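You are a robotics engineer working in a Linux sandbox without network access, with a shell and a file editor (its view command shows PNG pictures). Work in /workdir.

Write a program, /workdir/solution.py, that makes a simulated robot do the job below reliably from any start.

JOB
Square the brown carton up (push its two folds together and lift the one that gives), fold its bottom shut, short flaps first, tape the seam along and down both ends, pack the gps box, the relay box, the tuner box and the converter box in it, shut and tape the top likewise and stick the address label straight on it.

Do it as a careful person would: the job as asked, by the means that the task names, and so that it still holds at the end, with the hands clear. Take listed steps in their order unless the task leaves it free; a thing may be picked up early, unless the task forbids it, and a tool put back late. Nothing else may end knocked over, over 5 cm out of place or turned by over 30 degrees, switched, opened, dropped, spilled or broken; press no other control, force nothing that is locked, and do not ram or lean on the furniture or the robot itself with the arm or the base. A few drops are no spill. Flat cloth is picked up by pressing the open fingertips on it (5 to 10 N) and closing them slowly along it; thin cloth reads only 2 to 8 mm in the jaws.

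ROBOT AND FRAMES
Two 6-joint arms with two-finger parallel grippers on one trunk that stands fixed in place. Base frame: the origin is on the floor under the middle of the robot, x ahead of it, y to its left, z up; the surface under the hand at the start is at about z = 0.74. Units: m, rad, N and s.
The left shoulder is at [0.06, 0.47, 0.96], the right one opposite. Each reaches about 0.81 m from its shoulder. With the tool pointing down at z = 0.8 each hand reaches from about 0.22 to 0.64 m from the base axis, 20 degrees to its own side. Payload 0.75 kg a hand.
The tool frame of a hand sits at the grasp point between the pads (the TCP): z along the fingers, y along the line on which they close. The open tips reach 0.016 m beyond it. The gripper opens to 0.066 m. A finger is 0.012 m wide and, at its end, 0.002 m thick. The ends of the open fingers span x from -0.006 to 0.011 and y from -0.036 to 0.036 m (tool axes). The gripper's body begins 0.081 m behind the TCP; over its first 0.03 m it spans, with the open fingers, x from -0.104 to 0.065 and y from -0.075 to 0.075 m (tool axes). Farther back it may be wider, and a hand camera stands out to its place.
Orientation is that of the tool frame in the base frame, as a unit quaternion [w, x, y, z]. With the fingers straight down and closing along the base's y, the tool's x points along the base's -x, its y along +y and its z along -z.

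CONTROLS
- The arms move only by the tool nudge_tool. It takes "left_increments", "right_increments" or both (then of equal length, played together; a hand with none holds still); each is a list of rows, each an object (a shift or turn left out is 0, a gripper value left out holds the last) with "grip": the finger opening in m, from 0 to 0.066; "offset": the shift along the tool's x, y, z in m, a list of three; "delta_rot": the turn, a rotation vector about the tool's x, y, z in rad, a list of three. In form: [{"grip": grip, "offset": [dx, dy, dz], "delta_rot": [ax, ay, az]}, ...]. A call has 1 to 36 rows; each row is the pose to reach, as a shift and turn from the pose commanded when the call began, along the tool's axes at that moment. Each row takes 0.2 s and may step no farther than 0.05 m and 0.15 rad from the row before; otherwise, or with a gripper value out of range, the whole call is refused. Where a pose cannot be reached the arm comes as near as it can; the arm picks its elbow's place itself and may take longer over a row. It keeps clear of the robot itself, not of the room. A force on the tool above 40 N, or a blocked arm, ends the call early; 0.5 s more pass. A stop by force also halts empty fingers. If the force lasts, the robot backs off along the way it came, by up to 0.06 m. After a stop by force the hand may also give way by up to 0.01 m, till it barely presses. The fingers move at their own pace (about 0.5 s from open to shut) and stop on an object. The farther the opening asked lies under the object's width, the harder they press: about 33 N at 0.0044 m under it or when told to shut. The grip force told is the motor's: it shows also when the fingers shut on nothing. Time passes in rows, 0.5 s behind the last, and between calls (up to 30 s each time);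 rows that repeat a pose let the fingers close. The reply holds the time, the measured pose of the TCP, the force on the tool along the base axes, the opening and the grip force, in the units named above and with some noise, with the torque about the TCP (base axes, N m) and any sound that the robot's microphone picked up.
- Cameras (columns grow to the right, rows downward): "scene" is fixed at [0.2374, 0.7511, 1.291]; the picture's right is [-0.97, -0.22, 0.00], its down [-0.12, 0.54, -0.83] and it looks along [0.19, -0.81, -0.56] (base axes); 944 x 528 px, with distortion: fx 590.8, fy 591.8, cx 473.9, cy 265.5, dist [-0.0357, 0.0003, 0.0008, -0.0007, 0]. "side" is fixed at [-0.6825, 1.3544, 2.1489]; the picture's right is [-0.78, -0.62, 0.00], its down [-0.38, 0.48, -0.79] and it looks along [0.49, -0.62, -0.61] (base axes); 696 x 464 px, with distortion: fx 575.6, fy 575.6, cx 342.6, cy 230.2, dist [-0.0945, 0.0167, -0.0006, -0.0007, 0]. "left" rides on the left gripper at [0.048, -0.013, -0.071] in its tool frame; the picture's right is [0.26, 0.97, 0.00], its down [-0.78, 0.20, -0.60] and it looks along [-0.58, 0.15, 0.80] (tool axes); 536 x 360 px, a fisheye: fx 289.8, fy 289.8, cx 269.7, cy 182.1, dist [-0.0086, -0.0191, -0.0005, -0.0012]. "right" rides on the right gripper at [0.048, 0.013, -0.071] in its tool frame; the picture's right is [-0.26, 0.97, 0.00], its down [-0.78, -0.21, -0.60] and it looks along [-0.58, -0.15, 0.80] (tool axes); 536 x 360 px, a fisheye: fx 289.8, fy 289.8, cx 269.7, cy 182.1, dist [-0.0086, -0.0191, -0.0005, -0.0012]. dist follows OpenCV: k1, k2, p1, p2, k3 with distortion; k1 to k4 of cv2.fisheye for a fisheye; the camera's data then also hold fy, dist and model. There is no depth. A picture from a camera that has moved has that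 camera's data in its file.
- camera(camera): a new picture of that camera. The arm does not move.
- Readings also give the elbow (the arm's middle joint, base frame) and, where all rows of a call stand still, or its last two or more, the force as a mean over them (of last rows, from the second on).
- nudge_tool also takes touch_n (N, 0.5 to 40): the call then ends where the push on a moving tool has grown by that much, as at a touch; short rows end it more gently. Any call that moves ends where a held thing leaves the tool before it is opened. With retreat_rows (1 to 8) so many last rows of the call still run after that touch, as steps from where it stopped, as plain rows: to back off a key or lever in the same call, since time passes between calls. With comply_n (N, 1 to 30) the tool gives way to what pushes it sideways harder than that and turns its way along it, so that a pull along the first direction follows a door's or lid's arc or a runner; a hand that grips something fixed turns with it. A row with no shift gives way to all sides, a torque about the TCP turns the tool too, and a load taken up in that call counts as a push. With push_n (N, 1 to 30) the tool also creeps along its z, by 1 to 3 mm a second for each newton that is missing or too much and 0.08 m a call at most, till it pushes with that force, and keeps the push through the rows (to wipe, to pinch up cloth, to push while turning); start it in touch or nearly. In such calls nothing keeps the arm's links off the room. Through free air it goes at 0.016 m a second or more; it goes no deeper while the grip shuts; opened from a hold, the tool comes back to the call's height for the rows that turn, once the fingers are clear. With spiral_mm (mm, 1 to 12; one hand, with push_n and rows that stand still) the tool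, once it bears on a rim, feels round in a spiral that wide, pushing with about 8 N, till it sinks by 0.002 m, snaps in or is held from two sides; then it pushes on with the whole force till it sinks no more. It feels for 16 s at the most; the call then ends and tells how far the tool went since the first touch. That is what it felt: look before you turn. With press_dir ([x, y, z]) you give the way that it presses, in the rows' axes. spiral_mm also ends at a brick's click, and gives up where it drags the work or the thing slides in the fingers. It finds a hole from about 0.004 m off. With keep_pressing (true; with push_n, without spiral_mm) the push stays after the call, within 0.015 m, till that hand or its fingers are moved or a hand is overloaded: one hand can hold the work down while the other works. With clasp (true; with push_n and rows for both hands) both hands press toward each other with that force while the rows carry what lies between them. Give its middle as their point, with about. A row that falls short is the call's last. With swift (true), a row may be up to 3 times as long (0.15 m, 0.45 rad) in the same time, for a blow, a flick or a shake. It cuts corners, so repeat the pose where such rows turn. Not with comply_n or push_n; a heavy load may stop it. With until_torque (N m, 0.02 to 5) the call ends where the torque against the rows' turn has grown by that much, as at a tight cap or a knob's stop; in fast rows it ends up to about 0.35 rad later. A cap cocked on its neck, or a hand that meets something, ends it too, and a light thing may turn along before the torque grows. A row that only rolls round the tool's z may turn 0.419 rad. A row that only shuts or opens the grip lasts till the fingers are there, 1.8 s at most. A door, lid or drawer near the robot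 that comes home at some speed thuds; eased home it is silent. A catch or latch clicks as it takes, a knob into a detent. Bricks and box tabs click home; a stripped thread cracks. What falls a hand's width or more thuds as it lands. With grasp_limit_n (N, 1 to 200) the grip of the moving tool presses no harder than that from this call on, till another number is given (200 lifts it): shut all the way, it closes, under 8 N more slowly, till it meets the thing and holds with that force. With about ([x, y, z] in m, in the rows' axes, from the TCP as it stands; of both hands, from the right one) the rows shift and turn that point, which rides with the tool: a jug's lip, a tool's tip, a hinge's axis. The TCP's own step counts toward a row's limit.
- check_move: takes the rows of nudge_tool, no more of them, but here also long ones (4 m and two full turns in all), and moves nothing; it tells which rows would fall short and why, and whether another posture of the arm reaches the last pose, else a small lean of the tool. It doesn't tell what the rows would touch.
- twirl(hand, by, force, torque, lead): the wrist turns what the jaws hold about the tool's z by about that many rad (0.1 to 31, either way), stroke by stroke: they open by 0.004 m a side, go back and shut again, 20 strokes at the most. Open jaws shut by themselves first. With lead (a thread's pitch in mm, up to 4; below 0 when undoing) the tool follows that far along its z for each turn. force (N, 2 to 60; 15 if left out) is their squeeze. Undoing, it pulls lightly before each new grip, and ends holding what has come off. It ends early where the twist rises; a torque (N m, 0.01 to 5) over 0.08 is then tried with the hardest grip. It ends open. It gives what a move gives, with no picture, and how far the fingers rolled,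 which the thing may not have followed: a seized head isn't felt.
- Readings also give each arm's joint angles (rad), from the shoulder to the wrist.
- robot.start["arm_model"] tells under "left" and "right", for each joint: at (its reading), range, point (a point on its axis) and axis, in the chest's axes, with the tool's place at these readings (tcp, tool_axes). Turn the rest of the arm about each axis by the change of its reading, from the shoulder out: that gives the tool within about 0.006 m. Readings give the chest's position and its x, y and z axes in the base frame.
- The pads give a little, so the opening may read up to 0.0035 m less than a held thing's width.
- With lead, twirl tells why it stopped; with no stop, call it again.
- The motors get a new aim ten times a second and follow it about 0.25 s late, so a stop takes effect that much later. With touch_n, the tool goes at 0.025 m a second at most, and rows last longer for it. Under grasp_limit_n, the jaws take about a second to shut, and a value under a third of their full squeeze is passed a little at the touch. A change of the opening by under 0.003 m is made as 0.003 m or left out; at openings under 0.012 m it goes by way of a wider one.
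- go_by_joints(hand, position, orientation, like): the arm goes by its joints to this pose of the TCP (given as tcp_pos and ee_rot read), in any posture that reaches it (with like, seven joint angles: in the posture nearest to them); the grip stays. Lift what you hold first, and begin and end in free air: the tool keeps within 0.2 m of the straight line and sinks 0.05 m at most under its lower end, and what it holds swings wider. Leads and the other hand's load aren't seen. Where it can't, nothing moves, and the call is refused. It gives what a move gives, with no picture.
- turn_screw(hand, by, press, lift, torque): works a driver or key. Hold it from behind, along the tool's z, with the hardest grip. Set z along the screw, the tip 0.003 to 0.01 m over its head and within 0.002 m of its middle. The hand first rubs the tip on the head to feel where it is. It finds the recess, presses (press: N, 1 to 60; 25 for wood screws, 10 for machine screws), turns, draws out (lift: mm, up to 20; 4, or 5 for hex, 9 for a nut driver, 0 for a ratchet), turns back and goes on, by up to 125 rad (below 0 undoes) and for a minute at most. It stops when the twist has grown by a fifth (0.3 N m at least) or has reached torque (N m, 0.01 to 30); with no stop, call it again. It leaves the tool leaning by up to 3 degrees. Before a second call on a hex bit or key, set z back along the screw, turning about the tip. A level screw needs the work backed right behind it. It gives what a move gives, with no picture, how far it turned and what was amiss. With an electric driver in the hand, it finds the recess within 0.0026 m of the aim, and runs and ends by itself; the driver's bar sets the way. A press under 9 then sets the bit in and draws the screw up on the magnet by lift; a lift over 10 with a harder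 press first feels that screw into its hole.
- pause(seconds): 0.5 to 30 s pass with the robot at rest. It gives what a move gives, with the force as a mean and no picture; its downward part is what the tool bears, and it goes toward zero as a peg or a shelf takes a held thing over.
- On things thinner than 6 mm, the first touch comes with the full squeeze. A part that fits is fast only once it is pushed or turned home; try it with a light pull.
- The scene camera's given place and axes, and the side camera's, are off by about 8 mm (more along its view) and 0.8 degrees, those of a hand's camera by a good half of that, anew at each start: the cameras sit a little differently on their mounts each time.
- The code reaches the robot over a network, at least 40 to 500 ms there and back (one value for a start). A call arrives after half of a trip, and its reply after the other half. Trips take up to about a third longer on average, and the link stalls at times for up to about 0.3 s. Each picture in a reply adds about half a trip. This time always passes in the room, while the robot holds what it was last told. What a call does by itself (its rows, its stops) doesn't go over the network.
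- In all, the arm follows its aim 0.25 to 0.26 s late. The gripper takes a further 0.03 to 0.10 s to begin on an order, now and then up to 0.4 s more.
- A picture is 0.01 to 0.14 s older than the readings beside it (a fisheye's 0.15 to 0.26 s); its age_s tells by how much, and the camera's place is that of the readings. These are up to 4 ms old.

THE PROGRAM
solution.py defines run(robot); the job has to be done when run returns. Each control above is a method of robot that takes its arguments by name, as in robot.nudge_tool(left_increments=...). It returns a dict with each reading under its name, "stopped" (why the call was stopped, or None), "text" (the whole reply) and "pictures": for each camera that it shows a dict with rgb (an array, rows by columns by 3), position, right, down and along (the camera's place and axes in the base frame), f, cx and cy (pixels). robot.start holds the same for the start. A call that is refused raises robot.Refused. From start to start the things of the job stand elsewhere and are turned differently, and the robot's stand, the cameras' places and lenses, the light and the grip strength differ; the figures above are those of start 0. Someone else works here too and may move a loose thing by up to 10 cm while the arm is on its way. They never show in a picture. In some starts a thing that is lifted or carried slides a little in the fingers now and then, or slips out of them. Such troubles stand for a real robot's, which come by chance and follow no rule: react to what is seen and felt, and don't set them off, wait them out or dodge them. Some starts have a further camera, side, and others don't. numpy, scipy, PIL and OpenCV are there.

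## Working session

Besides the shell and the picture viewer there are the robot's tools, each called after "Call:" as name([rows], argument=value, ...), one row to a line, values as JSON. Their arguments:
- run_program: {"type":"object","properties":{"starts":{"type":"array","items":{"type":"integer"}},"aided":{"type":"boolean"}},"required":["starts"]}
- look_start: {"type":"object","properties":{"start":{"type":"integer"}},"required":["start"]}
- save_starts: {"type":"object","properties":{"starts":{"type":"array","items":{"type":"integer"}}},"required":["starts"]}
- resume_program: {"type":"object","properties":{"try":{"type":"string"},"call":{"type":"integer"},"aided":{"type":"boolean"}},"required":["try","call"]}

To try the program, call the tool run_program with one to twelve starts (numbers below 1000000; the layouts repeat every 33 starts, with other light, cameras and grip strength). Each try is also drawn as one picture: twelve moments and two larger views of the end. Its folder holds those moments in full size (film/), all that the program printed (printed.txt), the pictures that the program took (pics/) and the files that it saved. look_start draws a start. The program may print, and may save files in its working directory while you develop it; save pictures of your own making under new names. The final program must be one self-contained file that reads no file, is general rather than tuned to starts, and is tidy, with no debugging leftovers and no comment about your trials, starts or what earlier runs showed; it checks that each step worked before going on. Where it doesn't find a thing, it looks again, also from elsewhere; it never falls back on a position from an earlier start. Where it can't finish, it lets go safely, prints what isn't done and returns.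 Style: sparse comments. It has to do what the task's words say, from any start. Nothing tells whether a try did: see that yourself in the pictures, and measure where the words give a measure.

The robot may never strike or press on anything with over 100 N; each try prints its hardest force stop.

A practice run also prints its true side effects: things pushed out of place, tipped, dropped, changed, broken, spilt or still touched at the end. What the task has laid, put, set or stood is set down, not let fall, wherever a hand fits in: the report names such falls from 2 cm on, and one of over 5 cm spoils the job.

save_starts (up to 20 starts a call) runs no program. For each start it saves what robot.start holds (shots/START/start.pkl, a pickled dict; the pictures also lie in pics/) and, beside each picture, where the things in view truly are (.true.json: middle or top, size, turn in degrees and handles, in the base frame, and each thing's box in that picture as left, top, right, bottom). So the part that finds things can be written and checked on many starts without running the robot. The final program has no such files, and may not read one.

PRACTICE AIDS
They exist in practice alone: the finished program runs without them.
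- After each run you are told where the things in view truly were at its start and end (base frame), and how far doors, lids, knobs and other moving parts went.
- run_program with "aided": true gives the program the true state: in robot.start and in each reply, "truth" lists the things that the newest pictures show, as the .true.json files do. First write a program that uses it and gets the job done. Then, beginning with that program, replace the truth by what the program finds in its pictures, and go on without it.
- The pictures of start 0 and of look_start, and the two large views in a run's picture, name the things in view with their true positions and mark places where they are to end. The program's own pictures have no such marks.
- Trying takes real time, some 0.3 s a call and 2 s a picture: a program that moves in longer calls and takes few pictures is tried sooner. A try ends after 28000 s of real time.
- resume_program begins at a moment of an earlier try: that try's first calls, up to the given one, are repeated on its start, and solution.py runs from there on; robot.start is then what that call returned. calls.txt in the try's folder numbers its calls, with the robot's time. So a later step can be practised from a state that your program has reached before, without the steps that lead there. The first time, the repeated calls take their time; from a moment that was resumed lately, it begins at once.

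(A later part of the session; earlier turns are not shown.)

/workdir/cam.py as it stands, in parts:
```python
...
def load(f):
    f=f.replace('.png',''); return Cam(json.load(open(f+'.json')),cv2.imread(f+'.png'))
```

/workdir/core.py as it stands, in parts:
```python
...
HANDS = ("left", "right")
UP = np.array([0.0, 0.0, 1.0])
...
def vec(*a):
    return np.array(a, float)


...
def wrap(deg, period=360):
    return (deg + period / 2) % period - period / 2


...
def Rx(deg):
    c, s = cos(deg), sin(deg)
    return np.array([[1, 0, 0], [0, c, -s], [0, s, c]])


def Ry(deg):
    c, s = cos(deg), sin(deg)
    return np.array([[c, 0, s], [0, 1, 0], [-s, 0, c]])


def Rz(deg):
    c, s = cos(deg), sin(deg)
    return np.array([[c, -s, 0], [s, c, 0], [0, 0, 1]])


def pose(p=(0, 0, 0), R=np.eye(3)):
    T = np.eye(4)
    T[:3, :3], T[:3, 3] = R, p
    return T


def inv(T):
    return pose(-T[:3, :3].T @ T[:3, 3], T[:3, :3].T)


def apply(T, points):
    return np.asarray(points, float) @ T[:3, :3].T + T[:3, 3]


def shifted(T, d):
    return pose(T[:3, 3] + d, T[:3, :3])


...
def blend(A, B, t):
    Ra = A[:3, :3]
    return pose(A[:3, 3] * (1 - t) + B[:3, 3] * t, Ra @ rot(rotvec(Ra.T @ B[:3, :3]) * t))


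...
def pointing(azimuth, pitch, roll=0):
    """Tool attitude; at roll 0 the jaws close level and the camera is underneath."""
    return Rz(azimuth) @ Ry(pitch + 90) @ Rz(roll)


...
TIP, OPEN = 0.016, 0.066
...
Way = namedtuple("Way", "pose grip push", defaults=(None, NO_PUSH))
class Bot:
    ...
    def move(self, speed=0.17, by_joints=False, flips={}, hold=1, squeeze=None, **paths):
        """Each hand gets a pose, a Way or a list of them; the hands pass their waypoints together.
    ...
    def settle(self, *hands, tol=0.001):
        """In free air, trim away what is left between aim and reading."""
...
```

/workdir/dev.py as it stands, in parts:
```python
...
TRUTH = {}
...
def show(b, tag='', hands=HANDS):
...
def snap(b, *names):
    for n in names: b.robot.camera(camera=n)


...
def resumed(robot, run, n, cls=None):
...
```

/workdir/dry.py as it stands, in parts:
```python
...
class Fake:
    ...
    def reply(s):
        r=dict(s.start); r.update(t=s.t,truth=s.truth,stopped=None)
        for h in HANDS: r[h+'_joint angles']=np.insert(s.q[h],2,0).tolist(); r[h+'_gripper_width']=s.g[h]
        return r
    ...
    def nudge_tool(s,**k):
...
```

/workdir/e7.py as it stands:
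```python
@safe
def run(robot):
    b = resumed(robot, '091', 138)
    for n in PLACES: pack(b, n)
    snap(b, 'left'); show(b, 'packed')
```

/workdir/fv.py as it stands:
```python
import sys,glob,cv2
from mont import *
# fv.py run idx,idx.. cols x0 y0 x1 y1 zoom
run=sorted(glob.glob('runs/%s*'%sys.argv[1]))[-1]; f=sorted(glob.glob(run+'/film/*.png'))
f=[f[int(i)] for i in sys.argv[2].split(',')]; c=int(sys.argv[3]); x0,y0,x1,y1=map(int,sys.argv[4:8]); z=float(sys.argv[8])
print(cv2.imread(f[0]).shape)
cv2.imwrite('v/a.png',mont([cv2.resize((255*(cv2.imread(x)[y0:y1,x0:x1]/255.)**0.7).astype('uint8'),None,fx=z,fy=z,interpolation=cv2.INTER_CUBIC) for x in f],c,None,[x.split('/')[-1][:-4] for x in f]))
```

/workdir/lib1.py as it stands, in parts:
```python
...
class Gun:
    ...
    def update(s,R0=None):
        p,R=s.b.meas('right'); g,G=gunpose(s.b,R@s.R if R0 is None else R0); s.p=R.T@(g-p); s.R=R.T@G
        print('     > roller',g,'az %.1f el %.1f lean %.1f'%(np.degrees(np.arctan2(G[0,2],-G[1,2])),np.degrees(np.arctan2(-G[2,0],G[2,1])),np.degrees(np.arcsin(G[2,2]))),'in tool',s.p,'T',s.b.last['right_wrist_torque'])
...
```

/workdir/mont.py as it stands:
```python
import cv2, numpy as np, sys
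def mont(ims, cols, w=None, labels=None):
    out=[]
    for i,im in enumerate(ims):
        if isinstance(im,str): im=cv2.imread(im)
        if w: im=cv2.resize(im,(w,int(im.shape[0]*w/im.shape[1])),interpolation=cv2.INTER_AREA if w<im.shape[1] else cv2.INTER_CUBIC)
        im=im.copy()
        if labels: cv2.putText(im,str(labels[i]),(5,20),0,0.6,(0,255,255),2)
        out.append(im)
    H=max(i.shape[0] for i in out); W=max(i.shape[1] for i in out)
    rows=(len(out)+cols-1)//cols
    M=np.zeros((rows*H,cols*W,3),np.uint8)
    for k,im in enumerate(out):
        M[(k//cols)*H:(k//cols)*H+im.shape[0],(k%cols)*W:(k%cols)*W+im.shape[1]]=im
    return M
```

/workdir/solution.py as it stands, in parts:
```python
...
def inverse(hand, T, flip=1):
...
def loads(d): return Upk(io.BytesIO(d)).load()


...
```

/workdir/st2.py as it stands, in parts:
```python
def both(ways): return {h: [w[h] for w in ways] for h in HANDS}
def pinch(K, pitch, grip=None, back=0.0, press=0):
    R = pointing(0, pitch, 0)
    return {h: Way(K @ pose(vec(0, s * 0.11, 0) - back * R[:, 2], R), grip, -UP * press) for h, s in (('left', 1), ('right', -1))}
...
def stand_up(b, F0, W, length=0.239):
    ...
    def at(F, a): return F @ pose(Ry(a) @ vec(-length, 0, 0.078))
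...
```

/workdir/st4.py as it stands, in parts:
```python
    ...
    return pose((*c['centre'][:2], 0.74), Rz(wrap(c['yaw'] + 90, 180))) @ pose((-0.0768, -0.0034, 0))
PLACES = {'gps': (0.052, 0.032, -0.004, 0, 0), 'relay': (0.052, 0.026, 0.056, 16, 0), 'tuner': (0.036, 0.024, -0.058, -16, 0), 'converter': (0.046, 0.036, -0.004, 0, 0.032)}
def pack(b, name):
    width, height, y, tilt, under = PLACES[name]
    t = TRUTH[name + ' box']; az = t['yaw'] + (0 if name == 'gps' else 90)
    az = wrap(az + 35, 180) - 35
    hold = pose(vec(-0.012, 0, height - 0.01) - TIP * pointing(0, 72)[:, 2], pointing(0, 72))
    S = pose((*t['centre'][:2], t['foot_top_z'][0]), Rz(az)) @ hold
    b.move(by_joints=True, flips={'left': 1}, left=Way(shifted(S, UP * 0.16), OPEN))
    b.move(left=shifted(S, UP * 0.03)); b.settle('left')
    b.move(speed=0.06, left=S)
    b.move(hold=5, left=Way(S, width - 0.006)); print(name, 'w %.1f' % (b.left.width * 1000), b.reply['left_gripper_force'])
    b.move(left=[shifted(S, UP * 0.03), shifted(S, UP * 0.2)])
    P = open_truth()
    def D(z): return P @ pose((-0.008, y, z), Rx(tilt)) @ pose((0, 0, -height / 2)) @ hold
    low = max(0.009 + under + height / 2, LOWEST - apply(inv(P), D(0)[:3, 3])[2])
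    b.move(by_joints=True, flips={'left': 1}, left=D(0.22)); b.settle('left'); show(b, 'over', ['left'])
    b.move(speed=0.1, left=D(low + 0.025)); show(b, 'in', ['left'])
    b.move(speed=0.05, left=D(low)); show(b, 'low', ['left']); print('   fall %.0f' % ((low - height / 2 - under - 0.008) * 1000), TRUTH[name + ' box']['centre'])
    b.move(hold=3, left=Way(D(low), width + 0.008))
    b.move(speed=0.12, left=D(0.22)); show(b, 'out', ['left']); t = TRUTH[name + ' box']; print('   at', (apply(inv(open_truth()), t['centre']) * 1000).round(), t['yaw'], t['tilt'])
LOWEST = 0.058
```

Call:
resume_program(try="091_start34", call=138, aided=true)

```text
start 34: the program ran to its end; ended at 369 s after 55 calls; force stops 0; side effects: pc gps was dropped, not set down; pc relay was dropped, not set down; pc tuner was dropped, not set down; gps box was let fall 6 cm into its place; relay box was let fall 7 cm into its place; tuner box was let fall 6 cm into its place; picture: runs/092_start34/film.png
truly, at the start (base frame, m): brown carton middle [0.462, 0.041, 0.742], turned -86.0 degrees; gps box middle [0.508, 0.296, 0.76], turned 106.0 degrees; brown carton inside top [0.418, 0.038, 0.818], turned -86.0 degrees; relay box middle [0.475, 0.381, 0.757], turned 106.0 degrees; tuner box middle [0.39, 0.26, 0.756], turned 106.0 degrees; converter box middle [0.358, 0.347, 0.762], turned 106.0 degrees; address label middle [0.334, -0.519, 0.815], turned -104.0 degrees; brown carton back bottom flap middle [0.385, -0.115, 0.751], turned to 0.0 degrees (shut 90.0, open 0.0); brown carton front bottom flap middle [0.373, 0.034, 0.742], turned to 0.0 degrees (shut 90.0, open 0.0); brown carton left bottom flap middle [0.375, 0.07, 0.748], turned to 0.0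 degrees (shut 90.0, open 0.0); brown carton right bottom flap middle [0.392, -0.15, 0.744], turned to -0.0 degrees (shut 90.0, open 0.0); black order tray middle [0.43, 0.321, 0.747], turned 106.0 degrees; brown carton back wall middle [0.474, -0.108, 0.751], turned to 178.0 degrees (shut 90.0, open 0.0); brown carton left wall middle [0.459, 0.076, 0.748], turned to 2.0 degrees (shut 90.0, open 0.0); brown carton left top flap middle [0.544, 0.083, 0.748], turned to 0.0 degrees (shut 90.0, open 0.0); brown carton back top flap middle [0.562, -0.101, 0.751], turned to 0.0 degrees (shut 90.0, open 0.0)
truly, at the end (base frame, m): brown carton middle [0.497, -0.007, 0.792], turned -97.0 degrees; gps box middle [0.434, -0.01, 0.76], turned 175.0 degrees; relay box middle [0.446, 0.05, 0.76], turned 84.0 degrees; tuner box middle [0.426, -0.092, 0.765], turned 84.0 degrees; converter box middle [0.427, -0.008, 0.794], turned 84.0 degrees; address label middle [0.334, -0.519, 0.815], turned -104.0 degrees; brown carton back top flap middle [0.345, 0.005, 0.881], turned to 1.2 degrees (shut 90.0, open 0.0); brown carton front top flap middle [0.496, -0.007, 0.881], turned to 1.2 degrees (shut 90.0, open 0.0); brown carton left top flap middle [0.434, 0.11, 0.877], turned to 0.5 degrees (shut 90.0, open 0.0); brown carton right top flap middle [0.407, -0.112, 0.877], turned to 0.1 degrees (shut 90.0, open 0.0); brown carton back wall middle [0.344, 0.005, 0.792], turned to 92.6 degrees (shut 90.0, open 0.0); brown carton left wall middle [0.434, 0.11, 0.792], turned to 87.4 degrees (shut 90.0, open 0.0); brown carton right wall middle [0.407, -0.112, 0.792], turned to 87.4 degrees (shut 90.0, open 0.0); brown carton back bottom flap middle [0.382, 0.001, 0.742], turned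 to 90.1 degrees (shut 90.0, open 0.0); brown carton front bottom flap middle [0.459, -0.002, 0.742], turned to 90.1 degrees (shut 90.0, open 0.0); brown carton right bottom flap middle [0.41, -0.074, 0.746], turned to 89.8 degrees (shut 90.0, open 0.0)
truly, parts that move: brown carton back bottom flap turns from 90 (shut) to 0 (open) degrees: 0 at the start, 0 to 90.2 on the way, 90.1 at the end; brown carton front bottom flap turns from 90 (shut) to 0 (open) degrees: 0 at the start, 0 to 90.2 on the way, 90.1 at the end; brown carton left bottom flap turns from 90 (shut) to 0 (open) degrees: 0 at the start, 0 to 0 on the way, 0 at the end; brown carton right bottom flap turns from 90 (shut) to 0 (open) degrees: -0 at the start, -0 to 89.9 on the way, 89.8 at the end; brown carton back wall turns from 90 (shut) to 0 (open) degrees: 178 at the start, 92.6 to 178 on the way, 92.6 at the end; brown carton left wall turns from 90 (shut) to 0 (open) degrees: 2 at the start, 2 to 87.4 on the way, 87.4 at the end; brown carton left top flap turns from 90 (shut) to 0 (open) degrees: 0 at the start, -0.8 to 2 on the way, 0.5 at the end; brown carton back top flap turns from 90 (shut) to 0 (open) degrees: 0 at the start, -1.3 to 13.9 on the way, 1.2 at the end
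gps w 51.0 29.0
over [147 t290] l0,1,2 F2,-3,0 | kbf=90 ktf=1 fbf=90 ftf=1 lw=87 rbf=90 497,-7,792 y-97 t90
in [148 t292] l-7,3,-23 F0,2,18 | ktf=6
low [149 t293] l-18,6,-48 F2,1,31 | ktf=12
   fall 13 [0.434, -0.01, 0.826]
out [151 t297] l1,-2,-3 F-2,3,-3 | ktf=1
   at [16. -7. 20.] 174.0 0
relay w 51.3 29.5
over [160 t313] l-1,0,0 F-4,6,-2 |
in [161 t316] l-12,5,-30 F2,1,24 | ktf=5
low [162 t317] l-25,7,-53 F3,1,36 | ktf=13
   fall 19 [0.445, 0.049, 0.832]
out [164 t321] l-2,-1,-3 F0,2,-2 | ktf=1
   at [20. 54. 20.] 84.0 0
tuner w 34.8 22.8
over [174 t337] l0,0,0 F-4,7,-2 |
in [175 t339] l-11,6,-31 F1,1,22 | ktf=2
low [176 t341] l-22,9,-58 F0,7,35 | ktf=8
   fall 21 [0.429, -0.066, 0.841]
out [178 t344] l-2,-2,-1 F0,1,-2 | ktf=-1
   at [ 17. -90.  25.] 84.0 90
converter w 45.3 30.0
over [188 t362] l0,1,2 F0,0,-1 |
in [189 t364] l-1,-1,-3 F0,1,3 |
low [190 t365] l-11,4,-26 F1,3,19 | ktf=4
   fall 1 [0.426, -0.006, 0.827]
out [192 t369] l-1,-2,-4 F-1,4,-2 | ktf=1
   at [ 7. -6. 54.] 84.0 0
packed [193 t369] l-1,-2,-4 F-1,4,-2 r1,2,-3 F1,1,0 |
```

```bash
cd /workdir && ls runs/092_start34/film && python3 fv.py 092 2,4,6,7 2 220 60 460 260 3
```

```text
00_243s.png
01_256s.png
02_256s.png
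03_270s.png
04_284s.png
05_300s.png
06_300s.png
07_317s.png
08_335s.png
09_353s.png
10_353s.png
11_369s.png
(400, 640, 3)
```

View /workdir/v/a.png

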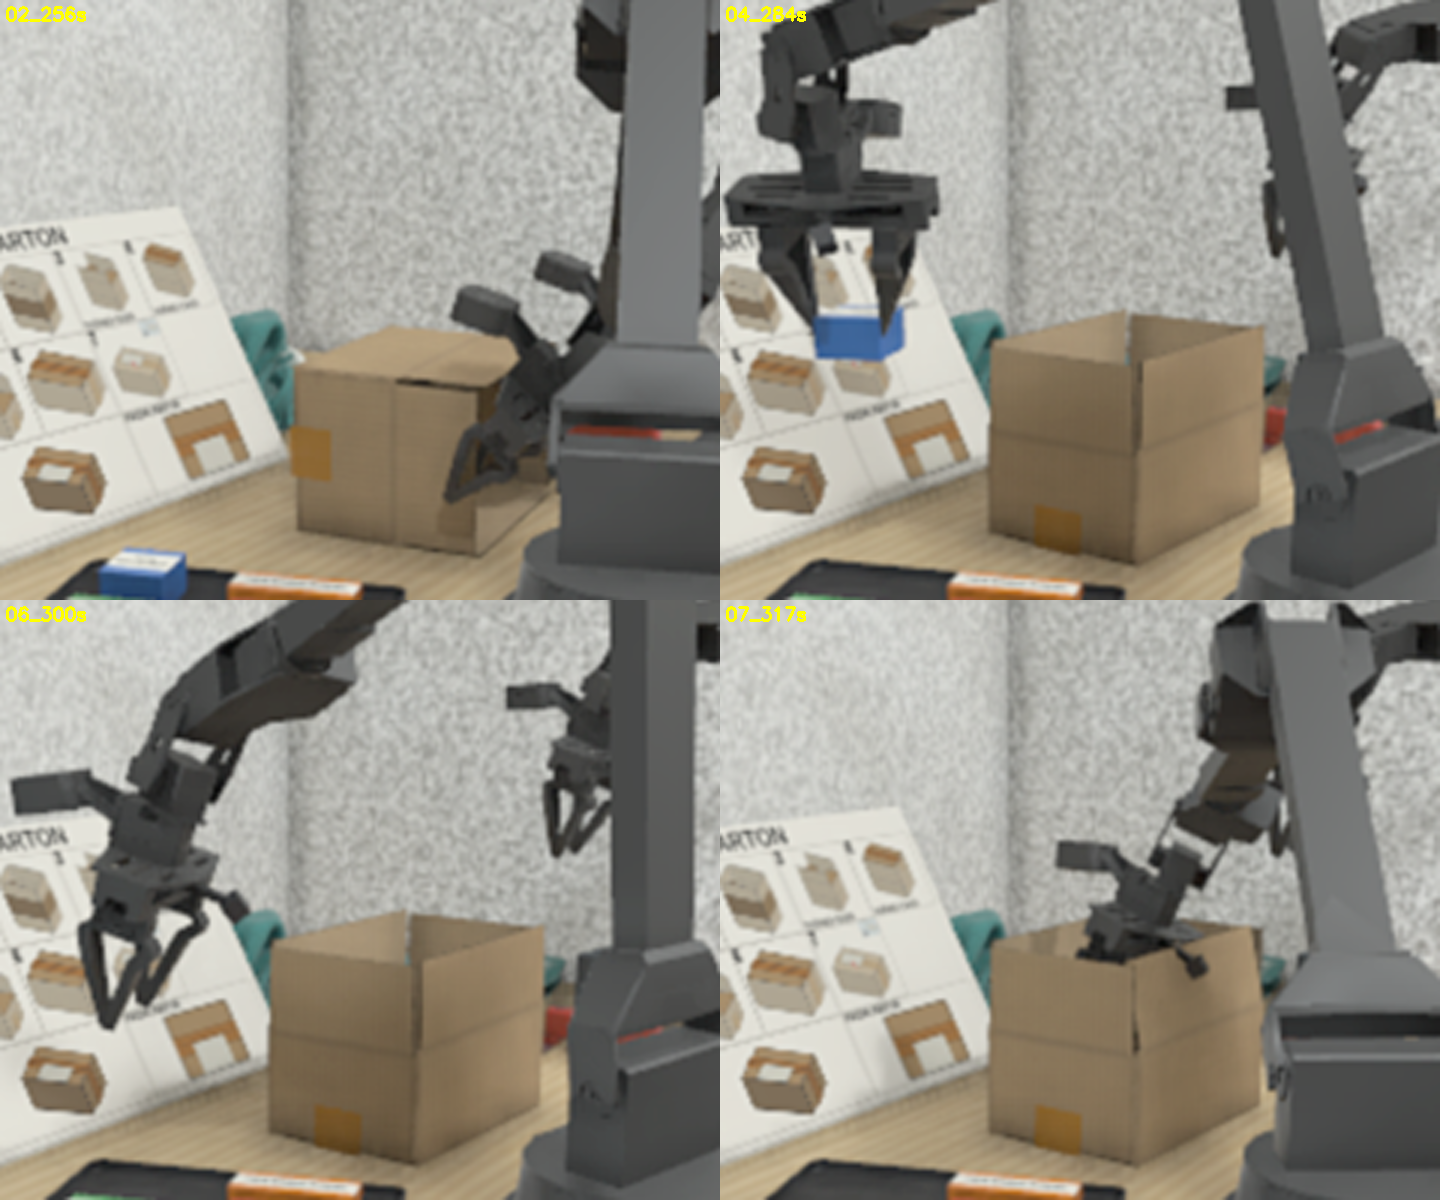

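```bash
cd /workdir && python3 - <<'EOF'
s=open('st4.py').read()
s=s.replace("'gps': (0.052, 0.032, -0.004, 0, 0)","'gps': (0.052, 0.032, -0.004, 0, -0.004)").replace("(0.046, 0.036, -0.004, 0, 0.032)","(0.046, 0.036, -0.004, 0, 0.028)")
s=s.replace("vec(-0.012, 0, height - 0.01)","vec(off, 0, height - 0.01)").replace("    hold = ","    off = 0.025 if name == 'tuner' else 0.016\n    hold = ").replace("pose((-0.008, y, z), Rx(tilt))","pose((0.035 - off, y, z), Rx(tilt))").replace("LOWEST = 0.058","LOWEST = 0.045")
s=s.replace("print('   fall %.0f' % ((low - height / 2 - under - 0.008) * 1000), ","print('   tcp', apply(inv(P), b.left.at[:3, 3]), ")
open('st4.py','w').write(s)
EOF
./mk st1.py st2.py st3.py st4.py e7.py; python3 dry.py 091 138 | cut -c1-150 | tail -2
```

```text
['410,run', '636,run', '627,pack', '282,move', '297,leg', '175,need'] <run_path>.Failed: the left hand cannot reach [ 0.45  -0.009  0.981]
left moment 11.1@8 |q4|min 0.74@7 q3max 0.39@7 q5max 1.33@7
```

Call:
resume_program(try="091_start34", call=138, aided=true)

```text
start 34: the program ran to its end; ended at 285 s after 7 calls; force stops 0; side effects: pc gps is still touched; picture: runs/093_start34/film.png
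truly, at the start (base frame, m): brown carton middle [0.462, 0.041, 0.742], turned -86.0 degrees; gps box middle [0.508, 0.296, 0.76], turned 106.0 degrees; brown carton inside top [0.418, 0.038, 0.818], turned -86.0 degrees; relay box middle [0.475, 0.381, 0.757], turned 106.0 degrees; tuner box middle [0.39, 0.26, 0.756], turned 106.0 degrees; converter box middle [0.358, 0.347, 0.762], turned 106.0 degrees; address label middle [0.334, -0.519, 0.815], turned -104.0 degrees; brown carton back bottom flap middle [0.385, -0.115, 0.751], turned to 0.0 degrees (shut 90.0, open 0.0); brown carton front bottom flap middle [0.373, 0.034, 0.742], turned to 0.0 degrees (shut 90.0, open 0.0); brown carton left bottom flap middle [0.375, 0.07, 0.748], turned to 0.0 degrees (shut 90.0, open 0.0); brown carton right bottom flap middle [0.392, -0.15, 0.744], turned to -0.0 degrees (shut 90.0, open 0.0); black order tray middle [0.43, 0.321, 0.747], turned 106.0 degrees; brown carton back wall middle [0.474, -0.108, 0.751], turned to 178.0 degrees (shut 90.0, open 0.0); brown carton left wall middle [0.459, 0.076, 0.748], turned to 2.0 degrees (shut 90.0, open 0.0); brown carton left top flap middle [0.544, 0.083, 0.748], turned to 0.0 degrees (shut 90.0, open 0.0); brown carton back top flap middle [0.562, -0.101, 0.751], turned to 0.0 degrees (shut 90.0, open 0.0)
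truly, at the end (base frame, m): brown carton middle [0.497, -0.007, 0.792], turned -97.0 degrees; gps box middle [0.505, 0.295, 0.958], turned 105.0 degrees; brown carton inside top [0.421, 0.002, 0.748], turned -97.0 degrees; relay box middle [0.475, 0.381, 0.757], turned 106.0 degrees; tuner box middle [0.39, 0.26, 0.756], turned 106.0 degrees; converter box middle [0.358, 0.347, 0.762], turned 106.0 degrees; address label middle [0.334, -0.519, 0.815], turned -104.0 degrees; brown carton right top flap middle [0.407, -0.112, 0.877], turned to 0.1 degrees (shut 90.0, open 0.0); brown carton left top flap middle [0.434, 0.11, 0.877], turned to 0.5 degrees (shut 90.0, open 0.0); brown carton right wall middle [0.407, -0.112, 0.792], turned to 87.4 degrees (shut 90.0, open 0.0); brown carton back top flap middle [0.345, 0.005, 0.881], turned to 1.2 degrees (shut 90.0, open 0.0); black order tray middle [0.43, 0.321, 0.747], turned 106.0 degrees; red tape gun middle [0.428, -0.305, 0.769], turned -4.0 degrees; brown carton left wall middle [0.434, 0.11, 0.792], turned to 87.4 degrees (shut 90.0, open 0.0); brown carton front top flap middle [0.497, -0.007, 0.881], turned to 1.3 degrees (shut 90.0, open 0.0); brown carton right bottom flap middle [0.41, -0.074, 0.746], turned to 89.9 degrees (shut 90.0, open 0.0)
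truly, parts that move: brown carton back bottom flap turns from 90 (shut) to 0 (open) degrees: 0 at the start, 0 to 0 on the way, 0 at the end; brown carton front bottom flap turns from 90 (shut) to 0 (open) degrees: 0 at the start, 0 to 0 on the way, 0 at the end; brown carton left bottom flap turns from 90 (shut) to 0 (open) degrees: 0 at the start, 0 to 89.9 on the way, 89.9 at the end; brown carton right bottom flap turns from 90 (shut) to 0 (open) degrees: -0 at the start, -0 to 89.9 on the way, 89.9 at the end; brown carton back wall turns from 90 (shut) to 0 (open) degrees: 178 at the start, 178 to 178 on the way, 178 at the end; brown carton left wall turns from 90 (shut) to 0 (open) degrees: 2 at the start, 2 to 87.4 on the way, 87.4 at the end; brown carton left top flap turns from 90 (shut) to 0 (open) degrees: 0 at the start, 0 to 0.5 on the way, 0.5 at the end; brown carton back top flap turns from 90 (shut) to 0 (open) degrees: 0 at the start, 0 to 1.2 on the way, 1.2 at the end
gps w 51.0 29.0
['410,run', '636,run', '627,pack', '282,move', '297,leg', '175,need'] <run_path>.Failed: the left hand cannot reach [ 0.45  -0.009  0.981]
```

```bash
cd /workdir && python3 - <<'EOF'
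s=open('st4.py').read()
s=s.replace("""    def D(z): return P @ pose((0.035 - off, y, z), Rx(tilt)) @ pose((0, 0, -height / 2)) @ hold
""","""    def D(z, lean=0): return P @ pose((0.035 - off - 0.002 * lean, y, z), Rx(tilt) @ Ry(-lean)) @ pose((0, 0, -height / 2)) @ hold
""")
s=s.replace("left=D(0.22)); b.settle","left=D(0.215, 10)); b.settle").replace("left=D(low + 0.025))","left=[D(0.13), D(low + 0.025)])").replace("b.move(speed=0.12, left=D(0.22))","b.move(speed=0.12, left=[D(0.13), D(0.2, 10)])")
open('st4.py','w').write(s)
EOF
cat > e7.py <<'EOF'
@safe
def run(robot):
    b = resumed(robot, '090', 125)
    t = TRUTH['brown carton']; F = pose((*t['centre'][:2], 0.74), Rz(t['yaw'] + 90)) @ pose((0.0545, 0, 0))
    stand_up(b, F, pose((0.375, -0.01, 0.74), Rz(-5)), 0.168)
    if 'Fake' in str(b.robot.r): TRUTH['brown carton'] = dict(centre=(0.462, -0.02, 0.748), yaw=-97)
    b.move(**{h: shifted(b.arm[h].goal, vec(0, s * 0.1, 0.03)) for h, s in (('left', 1), ('right', -1))}); show(b, 'clear')
    for n in PLACES: pack(b, n)
    snap(b, 'left'); show(b, 'packed')
EOF
./mk st1.py st2.py st3.py st4.py e7.py; python3 dry.py 090 125 | cut -c1-150 | tail -3
```

```text
packed [186 t127] l1,-2,-13 F0,0,0 r1,0,-7 F0,0,0 |
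left moment 14.5@96 |q4|min 0.04@0 q3max 1.43@0 q5max 2.00@10
right moment 10.9@21 |q4|min 0.62@13 q3max 1.41@0 q5max 2.10@11
```

Call:
resume_program(try="090_start34", call=125, aided=true)

```text
start 34: the program ran to its end; ended at 344 s after 52 calls; force stops 0; side effects: relay box was let fall 2 cm into its place; picture: runs/094_start34/film.png
truly, at the start (base frame, m): brown carton middle [0.462, 0.041, 0.742], turned -86.0 degrees; gps box middle [0.508, 0.296, 0.76], turned 106.0 degrees; brown carton inside top [0.418, 0.038, 0.818], turned -86.0 degrees; relay box middle [0.475, 0.381, 0.757], turned 106.0 degrees; tuner box middle [0.39, 0.26, 0.756], turned 106.0 degrees; converter box middle [0.358, 0.347, 0.762], turned 106.0 degrees; address label middle [0.334, -0.519, 0.815], turned -104.0 degrees; brown carton back bottom flap middle [0.385, -0.115, 0.751], turned to 0.0 degrees (shut 90.0, open 0.0); brown carton front bottom flap middle [0.373, 0.034, 0.742], turned to 0.0 degrees (shut 90.0, open 0.0); brown carton left bottom flap middle [0.375, 0.07, 0.748], turned to 0.0 degrees (shut 90.0, open 0.0); brown carton right bottom flap middle [0.392, -0.15, 0.744], turned to -0.0 degrees (shut 90.0, open 0.0); black order tray middle [0.43, 0.321, 0.747], turned 106.0 degrees; brown carton back wall middle [0.474, -0.108, 0.751], turned to 178.0 degrees (shut 90.0, open 0.0); brown carton left wall middle [0.459, 0.076, 0.748], turned to 2.0 degrees (shut 90.0, open 0.0); brown carton left top flap middle [0.544, 0.083, 0.748], turned to 0.0 degrees (shut 90.0, open 0.0); brown carton back top flap middle [0.562, -0.101, 0.751], turned to 0.0 degrees (shut 90.0, open 0.0)
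truly, at the end (base frame, m): brown carton middle [0.46, -0.015, 0.792], turned -96.0 degrees; gps box middle [0.413, -0.015, 0.76], turned 174.0 degrees; relay box middle [0.419, 0.043, 0.76], turned 88.0 degrees; tuner box middle [0.399, -0.068, 0.759], turned 84.0 degrees; converter box middle [0.358, 0.347, 0.762], turned 106.0 degrees; address label middle [0.334, -0.519, 0.815], turned -104.0 degrees; brown carton right wall middle [0.371, -0.121, 0.792], turned to 87.4 degrees (shut 90.0, open 0.0); brown carton right bottom flap middle [0.374, -0.083, 0.746], turned to 89.9 degrees (shut 90.0, open 0.0); brown carton front bottom flap middle [0.422, -0.011, 0.742], turned to 90.2 degrees (shut 90.0, open 0.0); brown carton front top flap middle [0.461, -0.015, 0.881], turned to -1.2 degrees (shut 90.0, open 0.0); brown carton right top flap middle [0.371, -0.121, 0.877], turned to 0.0 degrees (shut 90.0, open 0.0); brown carton back bottom flap middle [0.345, -0.009, 0.742], turned to 90.1 degrees (shut 90.0, open 0.0); brown carton back wall middle [0.307, -0.005, 0.792], turned to 92.6 degrees (shut 90.0, open 0.0); brown carton left bottom flap middle [0.393, 0.063, 0.746], turned to 89.9 degrees (shut 90.0, open 0.0); brown carton back top flap middle [0.308, -0.005, 0.881], turned to 1.1 degrees (shut 90.0, open 0.0); brown carton left wall middle [0.396, 0.101, 0.792], turned to 87.4 degrees (shut 90.0, open 0.0)
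truly, parts that move: brown carton back bottom flap turns from 90 (shut) to 0 (open) degrees: 0 at the start, 0 to 90.2 on the way, 90.1 at the end; brown carton front bottom flap turns from 90 (shut) to 0 (open) degrees: 0 at the start, 0 to 90.2 on the way, 90.2 at the end; brown carton left bottom flap turns from 90 (shut) to 0 (open) degrees: 0 at the start, 0 to 89.9 on the way, 89.9 at the end; brown carton right bottom flap turns from 90 (shut) to 0 (open) degrees: -0 at the start, -0 to 89.9 on the way, 89.9 at the end; brown carton back wall turns from 90 (shut) to 0 (open) degrees: 178 at the start, 92.6 to 178 on the way, 92.6 at the end; brown carton left wall turns from 90 (shut) to 0 (open) degrees: 2 at the start, 2 to 87.4 on the way, 87.4 at the end; brown carton left top flap turns from 90 (shut) to 0 (open) degrees: 0 at the start, -0.4 to 1.7 on the way, -0.3 at the end; brown carton back top flap turns from 90 (shut) to 0 (open) degrees: 0 at the start, 0 to 1.2 on the way, 1.1 at the end
pinched [130 t258] l-1,0,-1 F-1,3,1 r0,1,1 F-2,-4,4 | ktf=1 ftf=1 ltf=1 lw=87 rbf=90 453,-21,895 y-87 t180
carried [131 t262] l-1,-1,1 F-2,4,-1 r2,0,1 F-4,-3,-1 | kbf=90 ltf=2 rtf=-1 398,-8,892 y-96 t123
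foot [132 t264] l0,0,-2 F0,-3,12 r2,1,2 F0,0,6 | fbf=90 ltf=1 rtf=-0 397,-10,867 y-96 t123
half [133 t266] l0,-1,0 F-2,2,4 r1,1,1 F-4,-4,2 | ltf=-0 rtf=1 426,-13,839 y-96 t109
rolled [134 t267] l3,-1,3 F-4,3,1 r3,0,3 F-4,-3,0 | rtf=0 460,-15,793 y-96 t90
stands [136 t270] l1,-1,0 F3,-5,1 r1,0,1 F3,4,-1 | 460,-15,792 y-96 t90
clear [137 t272] l-1,-1,0 F3,-4,0 r1,1,1 F3,3,1 |
gps w 51.0 28.9
over [145 t288] l-1,0,0 F-2,4,-2 |
in [146 t290] l-4,-2,-2 F1,0,1 |
low [147 t292] l-7,0,-11 F-2,1,9 | ftf=0
   tcp [ 0.0375 -0.0031  0.0562] [0.412, -0.014, 0.774]
out [149 t296] l-3,0,-2 F4,-7,0 |
   at [30. -1. 20.] 174.0 0
relay w 51.0 29.3
over [159 t313] l-2,1,1 F0,-3,0 |
in [160 t316] l-4,-4,-2 F0,-1,1 |
low [161 t317] l-9,2,-18 F-2,2,15 | ftf=-1
   tcp [0.0392 0.05   0.0632] [0.418, 0.043, 0.785]
out [163 t321] l-3,-2,-1 F3,-6,0 |
   at [30. 57. 20.] 88.0 0
tuner w 34.5 22.8
over [173 t337] l0,2,1 F1,-5,1 |
in [174 t340] l-2,-2,-2 F1,-2,1 |
low [175 t341] l-10,0,-20 F-1,4,14 | ftf=-2 461,-15,792 y-96 t88
   tcp [ 0.0401 -0.052   0.0649] [0.398, -0.066, 0.788]
EXTRA row 1 (row 1: the arm can't take that pose from this posture; short by 0.0 m and 0.052 rad)
['410,run', '640,run', '630,pack', '292,move', '266,play'] <run_path>.Failed: left hand out of reach, approached as far as the arm can
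```

```bash
cd /workdir && sed -n 630p solution.py | cut -c1-150; python3 - <<'EOF'
import runpy,pickle
G=runpy.run_path('/workdir/solution.py'); globals().update(G)
S=pickle.load(open('runs/094_start34/states.pkl','rb'))
for e in S[-3:]:
    a=loads(e[2])['arm']['left']; print(e[0],a.read,a.aim,inverse('left',a.sent,1))
EOF
tail -4 runs/094_start34/calls.txt | cut -c1-300
```

```text
    b.move(hold=3, left=Way(D(low), width + 0.008))
173 [ 1.11   0.668  0.963 -0.332  1.052  1.138] [ 1.108   0.6614  0.9682 -0.3281  1.0582  1.1368] [ 1.1053  0.647   0.9558 -0.3266  1.0586  1.1351]
174 [ 1.018  0.935  0.965 -0.129  0.86   0.993] [ 1.0218  0.936   0.9708 -0.1324  0.8478  0.9925] [ 1.0151  0.9212  0.9745 -0.1292  0.8486  0.9909]
175 [ 1.011  0.949  0.972 -0.15   0.806  0.983] [ 1.0218  0.977   0.978  -0.1379  0.8     1.0005] [ 1.0151  0.9622  0.9817 -0.1347  0.8007  0.9989]
174 340.0 s nudge_tool
175 341.4 s nudge_tool
176 343.2 s nudge_tool
177 343.9 s go_by_joints
```

```bash
cd /workdir && cat > e7.py <<'EOF'
@safe
def run(robot):
    b = resumed(robot, '094', 175)
    print(b.right.at[:3, 3], b.right.read)
    for rows in ([{'grip': 0.044}], [{'offset': [0, 0, -0.005]}], [{'offset': [0, 0, 0.005]}]):
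        print(robot.check_move(left_increments=rows)['text'][:300])
    r = robot.nudge_tool(left_increments=[{'grip': 0.0346 + 0.0024 * k} for k in range(1, 5)])
    print(r['text'][:700])
EOF
./mk st1.py st2.py st3.py st4.py e7.py
```

```text
(no output)
```

Call:
resume_program(try="094_start34", call=175, aided=false)

```text
start 34: the program ran to its end; ended at 344 s after 4 calls; force stops 0; side effects: relay box was let fall 2 cm into its place; picture: runs/095_start34/film.png
truly, at the start (base frame, m): brown carton middle [0.462, 0.041, 0.742], turned -86.0 degrees; gps box middle [0.508, 0.296, 0.76], turned 106.0 degrees; brown carton inside top [0.418, 0.038, 0.818], turned -86.0 degrees; relay box middle [0.475, 0.381, 0.757], turned 106.0 degrees; tuner box middle [0.39, 0.26, 0.756], turned 106.0 degrees; converter box middle [0.358, 0.347, 0.762], turned 106.0 degrees; address label middle [0.334, -0.519, 0.815], turned -104.0 degrees; brown carton back bottom flap middle [0.385, -0.115, 0.751], turned to 0.0 degrees (shut 90.0, open 0.0); brown carton front bottom flap middle [0.373, 0.034, 0.742], turned to 0.0 degrees (shut 90.0, open 0.0); brown carton left bottom flap middle [0.375, 0.07, 0.748], turned to 0.0 degrees (shut 90.0, open 0.0); brown carton right bottom flap middle [0.392, -0.15, 0.744], turned to -0.0 degrees (shut 90.0, open 0.0); black order tray middle [0.43, 0.321, 0.747], turned 106.0 degrees; brown carton back wall middle [0.474, -0.108, 0.751], turned to 178.0 degrees (shut 90.0, open 0.0); brown carton left wall middle [0.459, 0.076, 0.748], turned to 2.0 degrees (shut 90.0, open 0.0); brown carton left top flap middle [0.544, 0.083, 0.748], turned to 0.0 degrees (shut 90.0, open 0.0); brown carton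 back top flap middle [0.562, -0.101, 0.751], turned to 0.0 degrees (shut 90.0, open 0.0)
truly, at the end (base frame, m): brown carton middle [0.46, -0.015, 0.792], turned -96.0 degrees; gps box middle [0.413, -0.015, 0.76], turned 174.0 degrees; relay box middle [0.419, 0.043, 0.76], turned 88.0 degrees; tuner box middle [0.399, -0.068, 0.759], turned 84.0 degrees; converter box middle [0.358, 0.347, 0.762], turned 106.0 degrees; address label middle [0.334, -0.519, 0.815], turned -104.0 degrees; brown carton right wall middle [0.371, -0.121, 0.792], turned to 87.4 degrees (shut 90.0, open 0.0); brown carton right bottom flap middle [0.374, -0.083, 0.746], turned to 89.9 degrees (shut 90.0, open 0.0); brown carton front bottom flap middle [0.422, -0.011, 0.742], turned to 90.2 degrees (shut 90.0, open 0.0); brown carton front top flap middle [0.461, -0.015, 0.881], turned to -1.3 degrees (shut 90.0, open 0.0); brown carton right top flap middle [0.371, -0.121, 0.877], turned to 0.0 degrees (shut 90.0, open 0.0); brown carton back bottom flap middle [0.345, -0.009, 0.742], turned to 90.1 degrees (shut 90.0, open 0.0); brown carton back wall middle [0.307, -0.005, 0.792], turned to 92.6 degrees (shut 90.0, open 0.0); brown carton left bottom flap middle [0.393, 0.063, 0.746], turned to 89.9 degrees (shut 90.0, open 0.0); brown carton back top flap middle [0.308, -0.005, 0.881], turned to 1.1 degrees (shut 90.0, open 0.0); brown carton left wall middle [0.396, 0.101, 0.792], turned to 87.4 degrees (shut 90.0, open 0.0)
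truly, parts that move: brown carton back bottom flap turns from 90 (shut) to 0 (open) degrees: 0 at the start, 0 to 90.2 on the way, 90.1 at the end; brown carton front bottom flap turns from 90 (shut) to 0 (open) degrees: 0 at the start, 0 to 90.2 on the way, 90.2 at the end; brown carton left bottom flap turns from 90 (shut) to 0 (open) degrees: 0 at the start, 0 to 89.9 on the way, 89.9 at the end; brown carton right bottom flap turns from 90 (shut) to 0 (open) degrees: -0 at the start, -0 to 89.9 on the way, 89.9 at the end; brown carton back wall turns from 90 (shut) to 0 (open) degrees: 178 at the start, 92.6 to 178 on the way, 92.6 at the end; brown carton left wall turns from 90 (shut) to 0 (open) degrees: 2 at the start, 2 to 87.4 on the way, 87.4 at the end; brown carton left top flap turns from 90 (shut) to 0 (open) degrees: 0 at the start, -0.4 to 1.7 on the way, -0.3 at the end; brown carton back top flap turns from 90 (shut) to 0 (open) degrees: 0 at the start, 0 to 1.2 on the way, 1.1 at the end
[ 0.3465 -0.2204  0.9862] [ 0.859 -0.042  1.911 -0.302  1.073  1.028]
every row is in reach
every row is in reach
every row is in reach
t: 343.7
left_tcp_pos: [0.4193, -0.0617, 0.8022]
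left_ee_rot: [0.165, 0.053, 0.975, -0.136]
left_ft_force: [-2.4, 3.6, 0.7]
left_mean force: [-2.19, 3.27, 0.4]
left_wrist_torque: [-0.09, -0.09, 0.01]
left_gripper_width: 0.0366
left_gripper_force: 0.1
left_joint angles: [1.011, 0.949, 0.0, 0.969, -0.148, 0.81, 0.979]
left_elbow: [0.208, 0.2341, 1.0861]
left hand out of reach, approached as far as the arm can: row 1 (row 1: the arm can't take that pose from this posture; short by 0.0 m and 0.052 rad)
right_tcp_pos: [0.345, -0.22, 0.9858]
right_ee_rot: [0.17, 0.025, 0.985, -0.002]
right_ft_force: [0.4, 0.4, 0.6]
right_mean force: [0.29, 0.33, -0.14]
right_wrist_torque: [0.01, -0.06, 0.01]
right
```

```bash
cd /workdir && cat > e7.py <<'EOF'
@safe
def run(robot):
    b = resumed(robot, '094', 175)
    b.move(right=shifted(b.right.goal, vec(0, -0.12, 0.05))); show(b, 'away')
    for rows in ([{}] * 2, [{'offset': [0, 0, -0.001]}] * 2, [{'grip': 0.044}] * 2):
        r = robot.nudge_tool(left_increments=rows)
        print([v for k, v in r.items() if 'reach' in k], r['left_ft_force'], r['left_joint angles'], r['left_gripper_width'])
EOF
./mk st1.py st2.py st3.py st4.py e7.py
```

```text
(no output)
```

Call:
resume_program(try="094_start34", call=175, aided=false)

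```text
start 34: the program ran to its end; ended at 347 s after 4 calls; force stops 0; side effects: relay box was let fall 2 cm into its place; picture: runs/096_start34/film.png
truly, at the start (base frame, m): brown carton middle [0.462, 0.041, 0.742], turned -86.0 degrees; gps box middle [0.508, 0.296, 0.76], turned 106.0 degrees; brown carton inside top [0.418, 0.038, 0.818], turned -86.0 degrees; relay box middle [0.475, 0.381, 0.757], turned 106.0 degrees; tuner box middle [0.39, 0.26, 0.756], turned 106.0 degrees; converter box middle [0.358, 0.347, 0.762], turned 106.0 degrees; address label middle [0.334, -0.519, 0.815], turned -104.0 degrees; brown carton back bottom flap middle [0.385, -0.115, 0.751], turned to 0.0 degrees (shut 90.0, open 0.0); brown carton front bottom flap middle [0.373, 0.034, 0.742], turned to 0.0 degrees (shut 90.0, open 0.0); brown carton left bottom flap middle [0.375, 0.07, 0.748], turned to 0.0 degrees (shut 90.0, open 0.0); brown carton right bottom flap middle [0.392, -0.15, 0.744], turned to -0.0 degrees (shut 90.0, open 0.0); black order tray middle [0.43, 0.321, 0.747], turned 106.0 degrees; brown carton back wall middle [0.474, -0.108, 0.751], turned to 178.0 degrees (shut 90.0, open 0.0); brown carton left wall middle [0.459, 0.076, 0.748], turned to 2.0 degrees (shut 90.0, open 0.0); brown carton left top flap middle [0.544, 0.083, 0.748], turned to 0.0 degrees (shut 90.0, open 0.0); brown carton back top flap middle [0.562, -0.101, 0.751], turned to 0.0 degrees (shut 90.0, open 0.0)
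truly, at the end (base frame, m): brown carton middle [0.46, -0.015, 0.792], turned -96.0 degrees; gps box middle [0.413, -0.015, 0.76], turned 174.0 degrees; brown carton inside top [0.384, -0.007, 0.748], turned -96.0 degrees; relay box middle [0.419, 0.043, 0.76], turned 88.0 degrees; tuner box middle [0.399, -0.068, 0.759], turned 84.0 degrees; converter box middle [0.358, 0.347, 0.762], turned 106.0 degrees; address label middle [0.334, -0.519, 0.815], turned -104.0 degrees; brown carton right wall middle [0.371, -0.121, 0.792], turned to 87.4 degrees (shut 90.0, open 0.0); brown carton right bottom flap middle [0.374, -0.083, 0.746], turned to 89.9 degrees (shut 90.0, open 0.0); brown carton front bottom flap middle [0.422, -0.011, 0.742], turned to 90.2 degrees (shut 90.0, open 0.0); brown carton front top flap middle [0.461, -0.015, 0.881], turned to -1.3 degrees (shut 90.0, open 0.0); brown carton right top flap middle [0.371, -0.121, 0.877], turned to 0.0 degrees (shut 90.0, open 0.0); brown carton back bottom flap middle [0.345, -0.009, 0.742], turned to 90.1 degrees (shut 90.0, open 0.0); brown carton back wall middle [0.307, -0.004, 0.792], turned to 92.6 degrees (shut 90.0, open 0.0); brown carton left bottom flap middle [0.394, 0.063, 0.746], turned to 89.9 degrees (shut 90.0, open 0.0); brown carton back top flap middle [0.308, -0.005, 0.881], turned to 1.1 degrees (shut 90.0, open 0.0)
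truly, parts that move: brown carton back bottom flap turns from 90 (shut) to 0 (open) degrees: 0 at the start, 0 to 90.1 on the way, 90.1 at the end; brown carton front bottom flap turns from 90 (shut) to 0 (open) degrees: 0 at the start, 0 to 90.2 on the way, 90.2 at the end; brown carton left bottom flap turns from 90 (shut) to 0 (open) degrees: 0 at the start, 0 to 89.9 on the way, 89.9 at the end; brown carton right bottom flap turns from 90 (shut) to 0 (open) degrees: -0 at the start, -0 to 89.9 on the way, 89.9 at the end; brown carton back wall turns from 90 (shut) to 0 (open) degrees: 178 at the start, 92.6 to 178 on the way, 92.6 at the end; brown carton left wall turns from 90 (shut) to 0 (open) degrees: 2 at the start, 2 to 2 on the way, 2 at the end; brown carton left top flap turns from 90 (shut) to 0 (open) degrees: 0 at the start, 0 to 0 on the way, 0 at the end; brown carton back top flap turns from 90 (shut) to 0 (open) degrees: 0 at the start, 0 to 1.2 on the way, 1.1 at the end
away [176 t343] l-12,0,-21 F0,2,14 r1,1,0 F3,2,1 |
[] [-1.3, 3.3, 13.0] [1.009, 0.949, 0.0, 0.97, -0.15, 0.806, 0.981] 0.0345
[] [-1.1, 2.0, 13.2] [1.009, 0.949, 0.0, 0.97, -0.15, 0.806, 0.981] 0.0345
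["row 1 (row 1: the arm can't take that pose from this posture; short by 0.0 m and 0.052 rad)"] [-2.8, 3.1, 0.4] [1.009, 0.951, 0.0, 0.969, -0.15, 0.808, 0.979] 0.0447
```

```bash
cd /workdir
cat > st4.py <<'EOF'
def open_truth():
    c = TRUTH['brown carton']
    return pose((*c['centre'][:2], 0.74), Rz(wrap(c['yaw'] + 90, 180))) @ pose((-0.0768, -0.0034, 0))
PLACES = {'gps': (0.052, 0.032, 0.016, -0.004, 0, 0.004), 'relay': (0.052, 0.026, 0.025, 0.056, 16, 0.008), 'tuner': (0.036, 0.024, 0.035, -0.058, -16, 0.008), 'converter': (0.046, 0.036, 0.016, -0.004, 0, 0.036)}
def pack(b, name):
    width, height, off, y, tilt, floor = PLACES[name]
    t = TRUTH[name + ' box']; az = t['yaw'] + (0 if name == 'gps' else 90)
    az = wrap(az + 20, 180) - 20
    R = pointing(0, 64); hold = pose(vec(off, 0, height - 0.008) - TIP * R[:, 2], R)
    S = pose((*t['centre'][:2], t['foot_top_z'][0]), Rz(az)) @ hold
    b.move(by_joints=True, flips={'left': 1}, left=Way(shifted(S, UP * 0.16), OPEN))
    b.move(left=shifted(S, UP * 0.03)); b.settle('left')
    b.move(speed=0.06, left=S)
    b.move(hold=5, left=Way(S, width - 0.006)); print(name, 'w %.1f' % (b.left.width * 1000), b.reply['left_gripper_force'])
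    b.move(left=[shifted(S, UP * 0.03), shifted(S, UP * 0.2)])
    P = open_truth()
    def D(z, back=0.0): return P @ pose((0.045 - off - back, y, z), Rx(tilt)) @ pose((0, 0, -height / 2)) @ hold
    low = floor + height / 2 + (0.014 if tilt else 0.002)
    b.move(by_joints=True, flips={'left': 1}, left=D(0.215, 0.02)); b.settle('left')
    b.move(speed=0.1, left=[D(0.13), D(low + 0.025)])
    b.move(speed=0.05, left=D(low)); show(b, 'low', ['left']); print('   tcp', apply(inv(P), b.left.at[:3, 3]), TRUTH[name + ' box']['centre'])
    if norm(b.left.lag) > 0.004: b.move(left=b.left.at)
    b.move(hold=3, left=Way(b.left.goal, width + 0.008))
    b.move(speed=0.12, left=[D(0.13), D(0.2, 0.02)]); t = TRUTH[name + ' box']; print('   at', (apply(inv(open_truth()), t['centre']) * 1000).round(), t['yaw'], t['tilt'])
def carry(b, P, W):
    def at(K, up=0.0): return K @ pose((0.018, 0, 0.16 + up))
    b.move(by_joints=True, flips={'left': 1, 'right': 1}, **pinch(at(P), 70, 0.04, 0.06)); b.settle(*HANDS)
    b.move(speed=0.08, **pinch(at(P), 70))
    b.move(hold=5, squeeze=20, **pinch(at(P), 70, 0)); show(b, 'pinched')
    b.move(speed=0.08, **both([pinch(at(blend(P, W, t), 0.018), 70) for t in np.linspace(0, 1, 4)])); show(b, 'carried')
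    b.move(speed=0.05, **pinch(at(W), 70)); show(b, 'down')
    b.move(hold=3, squeeze=200, **pinch(at(W), 70, 0.04))
    b.move(**pinch(at(W), 70, 0.04, 0.06)); show(b, 'stands')
EOF
cat > e7.py <<'EOF'
@safe
def run(robot):
    b = resumed(robot, '094', 137)
    for n in PLACES: pack(b, n)
    snap(b, 'left'); show(b, 'packed')
    carry(b, open_truth(), pose((0.40, -0.065, 0.74), Rz(35)))
EOF
./mk st1.py st2.py st3.py st4.py e7.py; python3 dry.py 094 137 | cut -c1-150 | tail -3
```

```text
stands [200 t118] l1,3,-6 F0,0,0 r2,2,-8 F0,0,0 |
left moment 13.8@70 |q4|min 0.35@33 q3max 1.21@85 q5max 1.94@85
right moment 11.0@115 |q4|min 0.81@113 q3max 0.35@107 q5max 1.18@107
```

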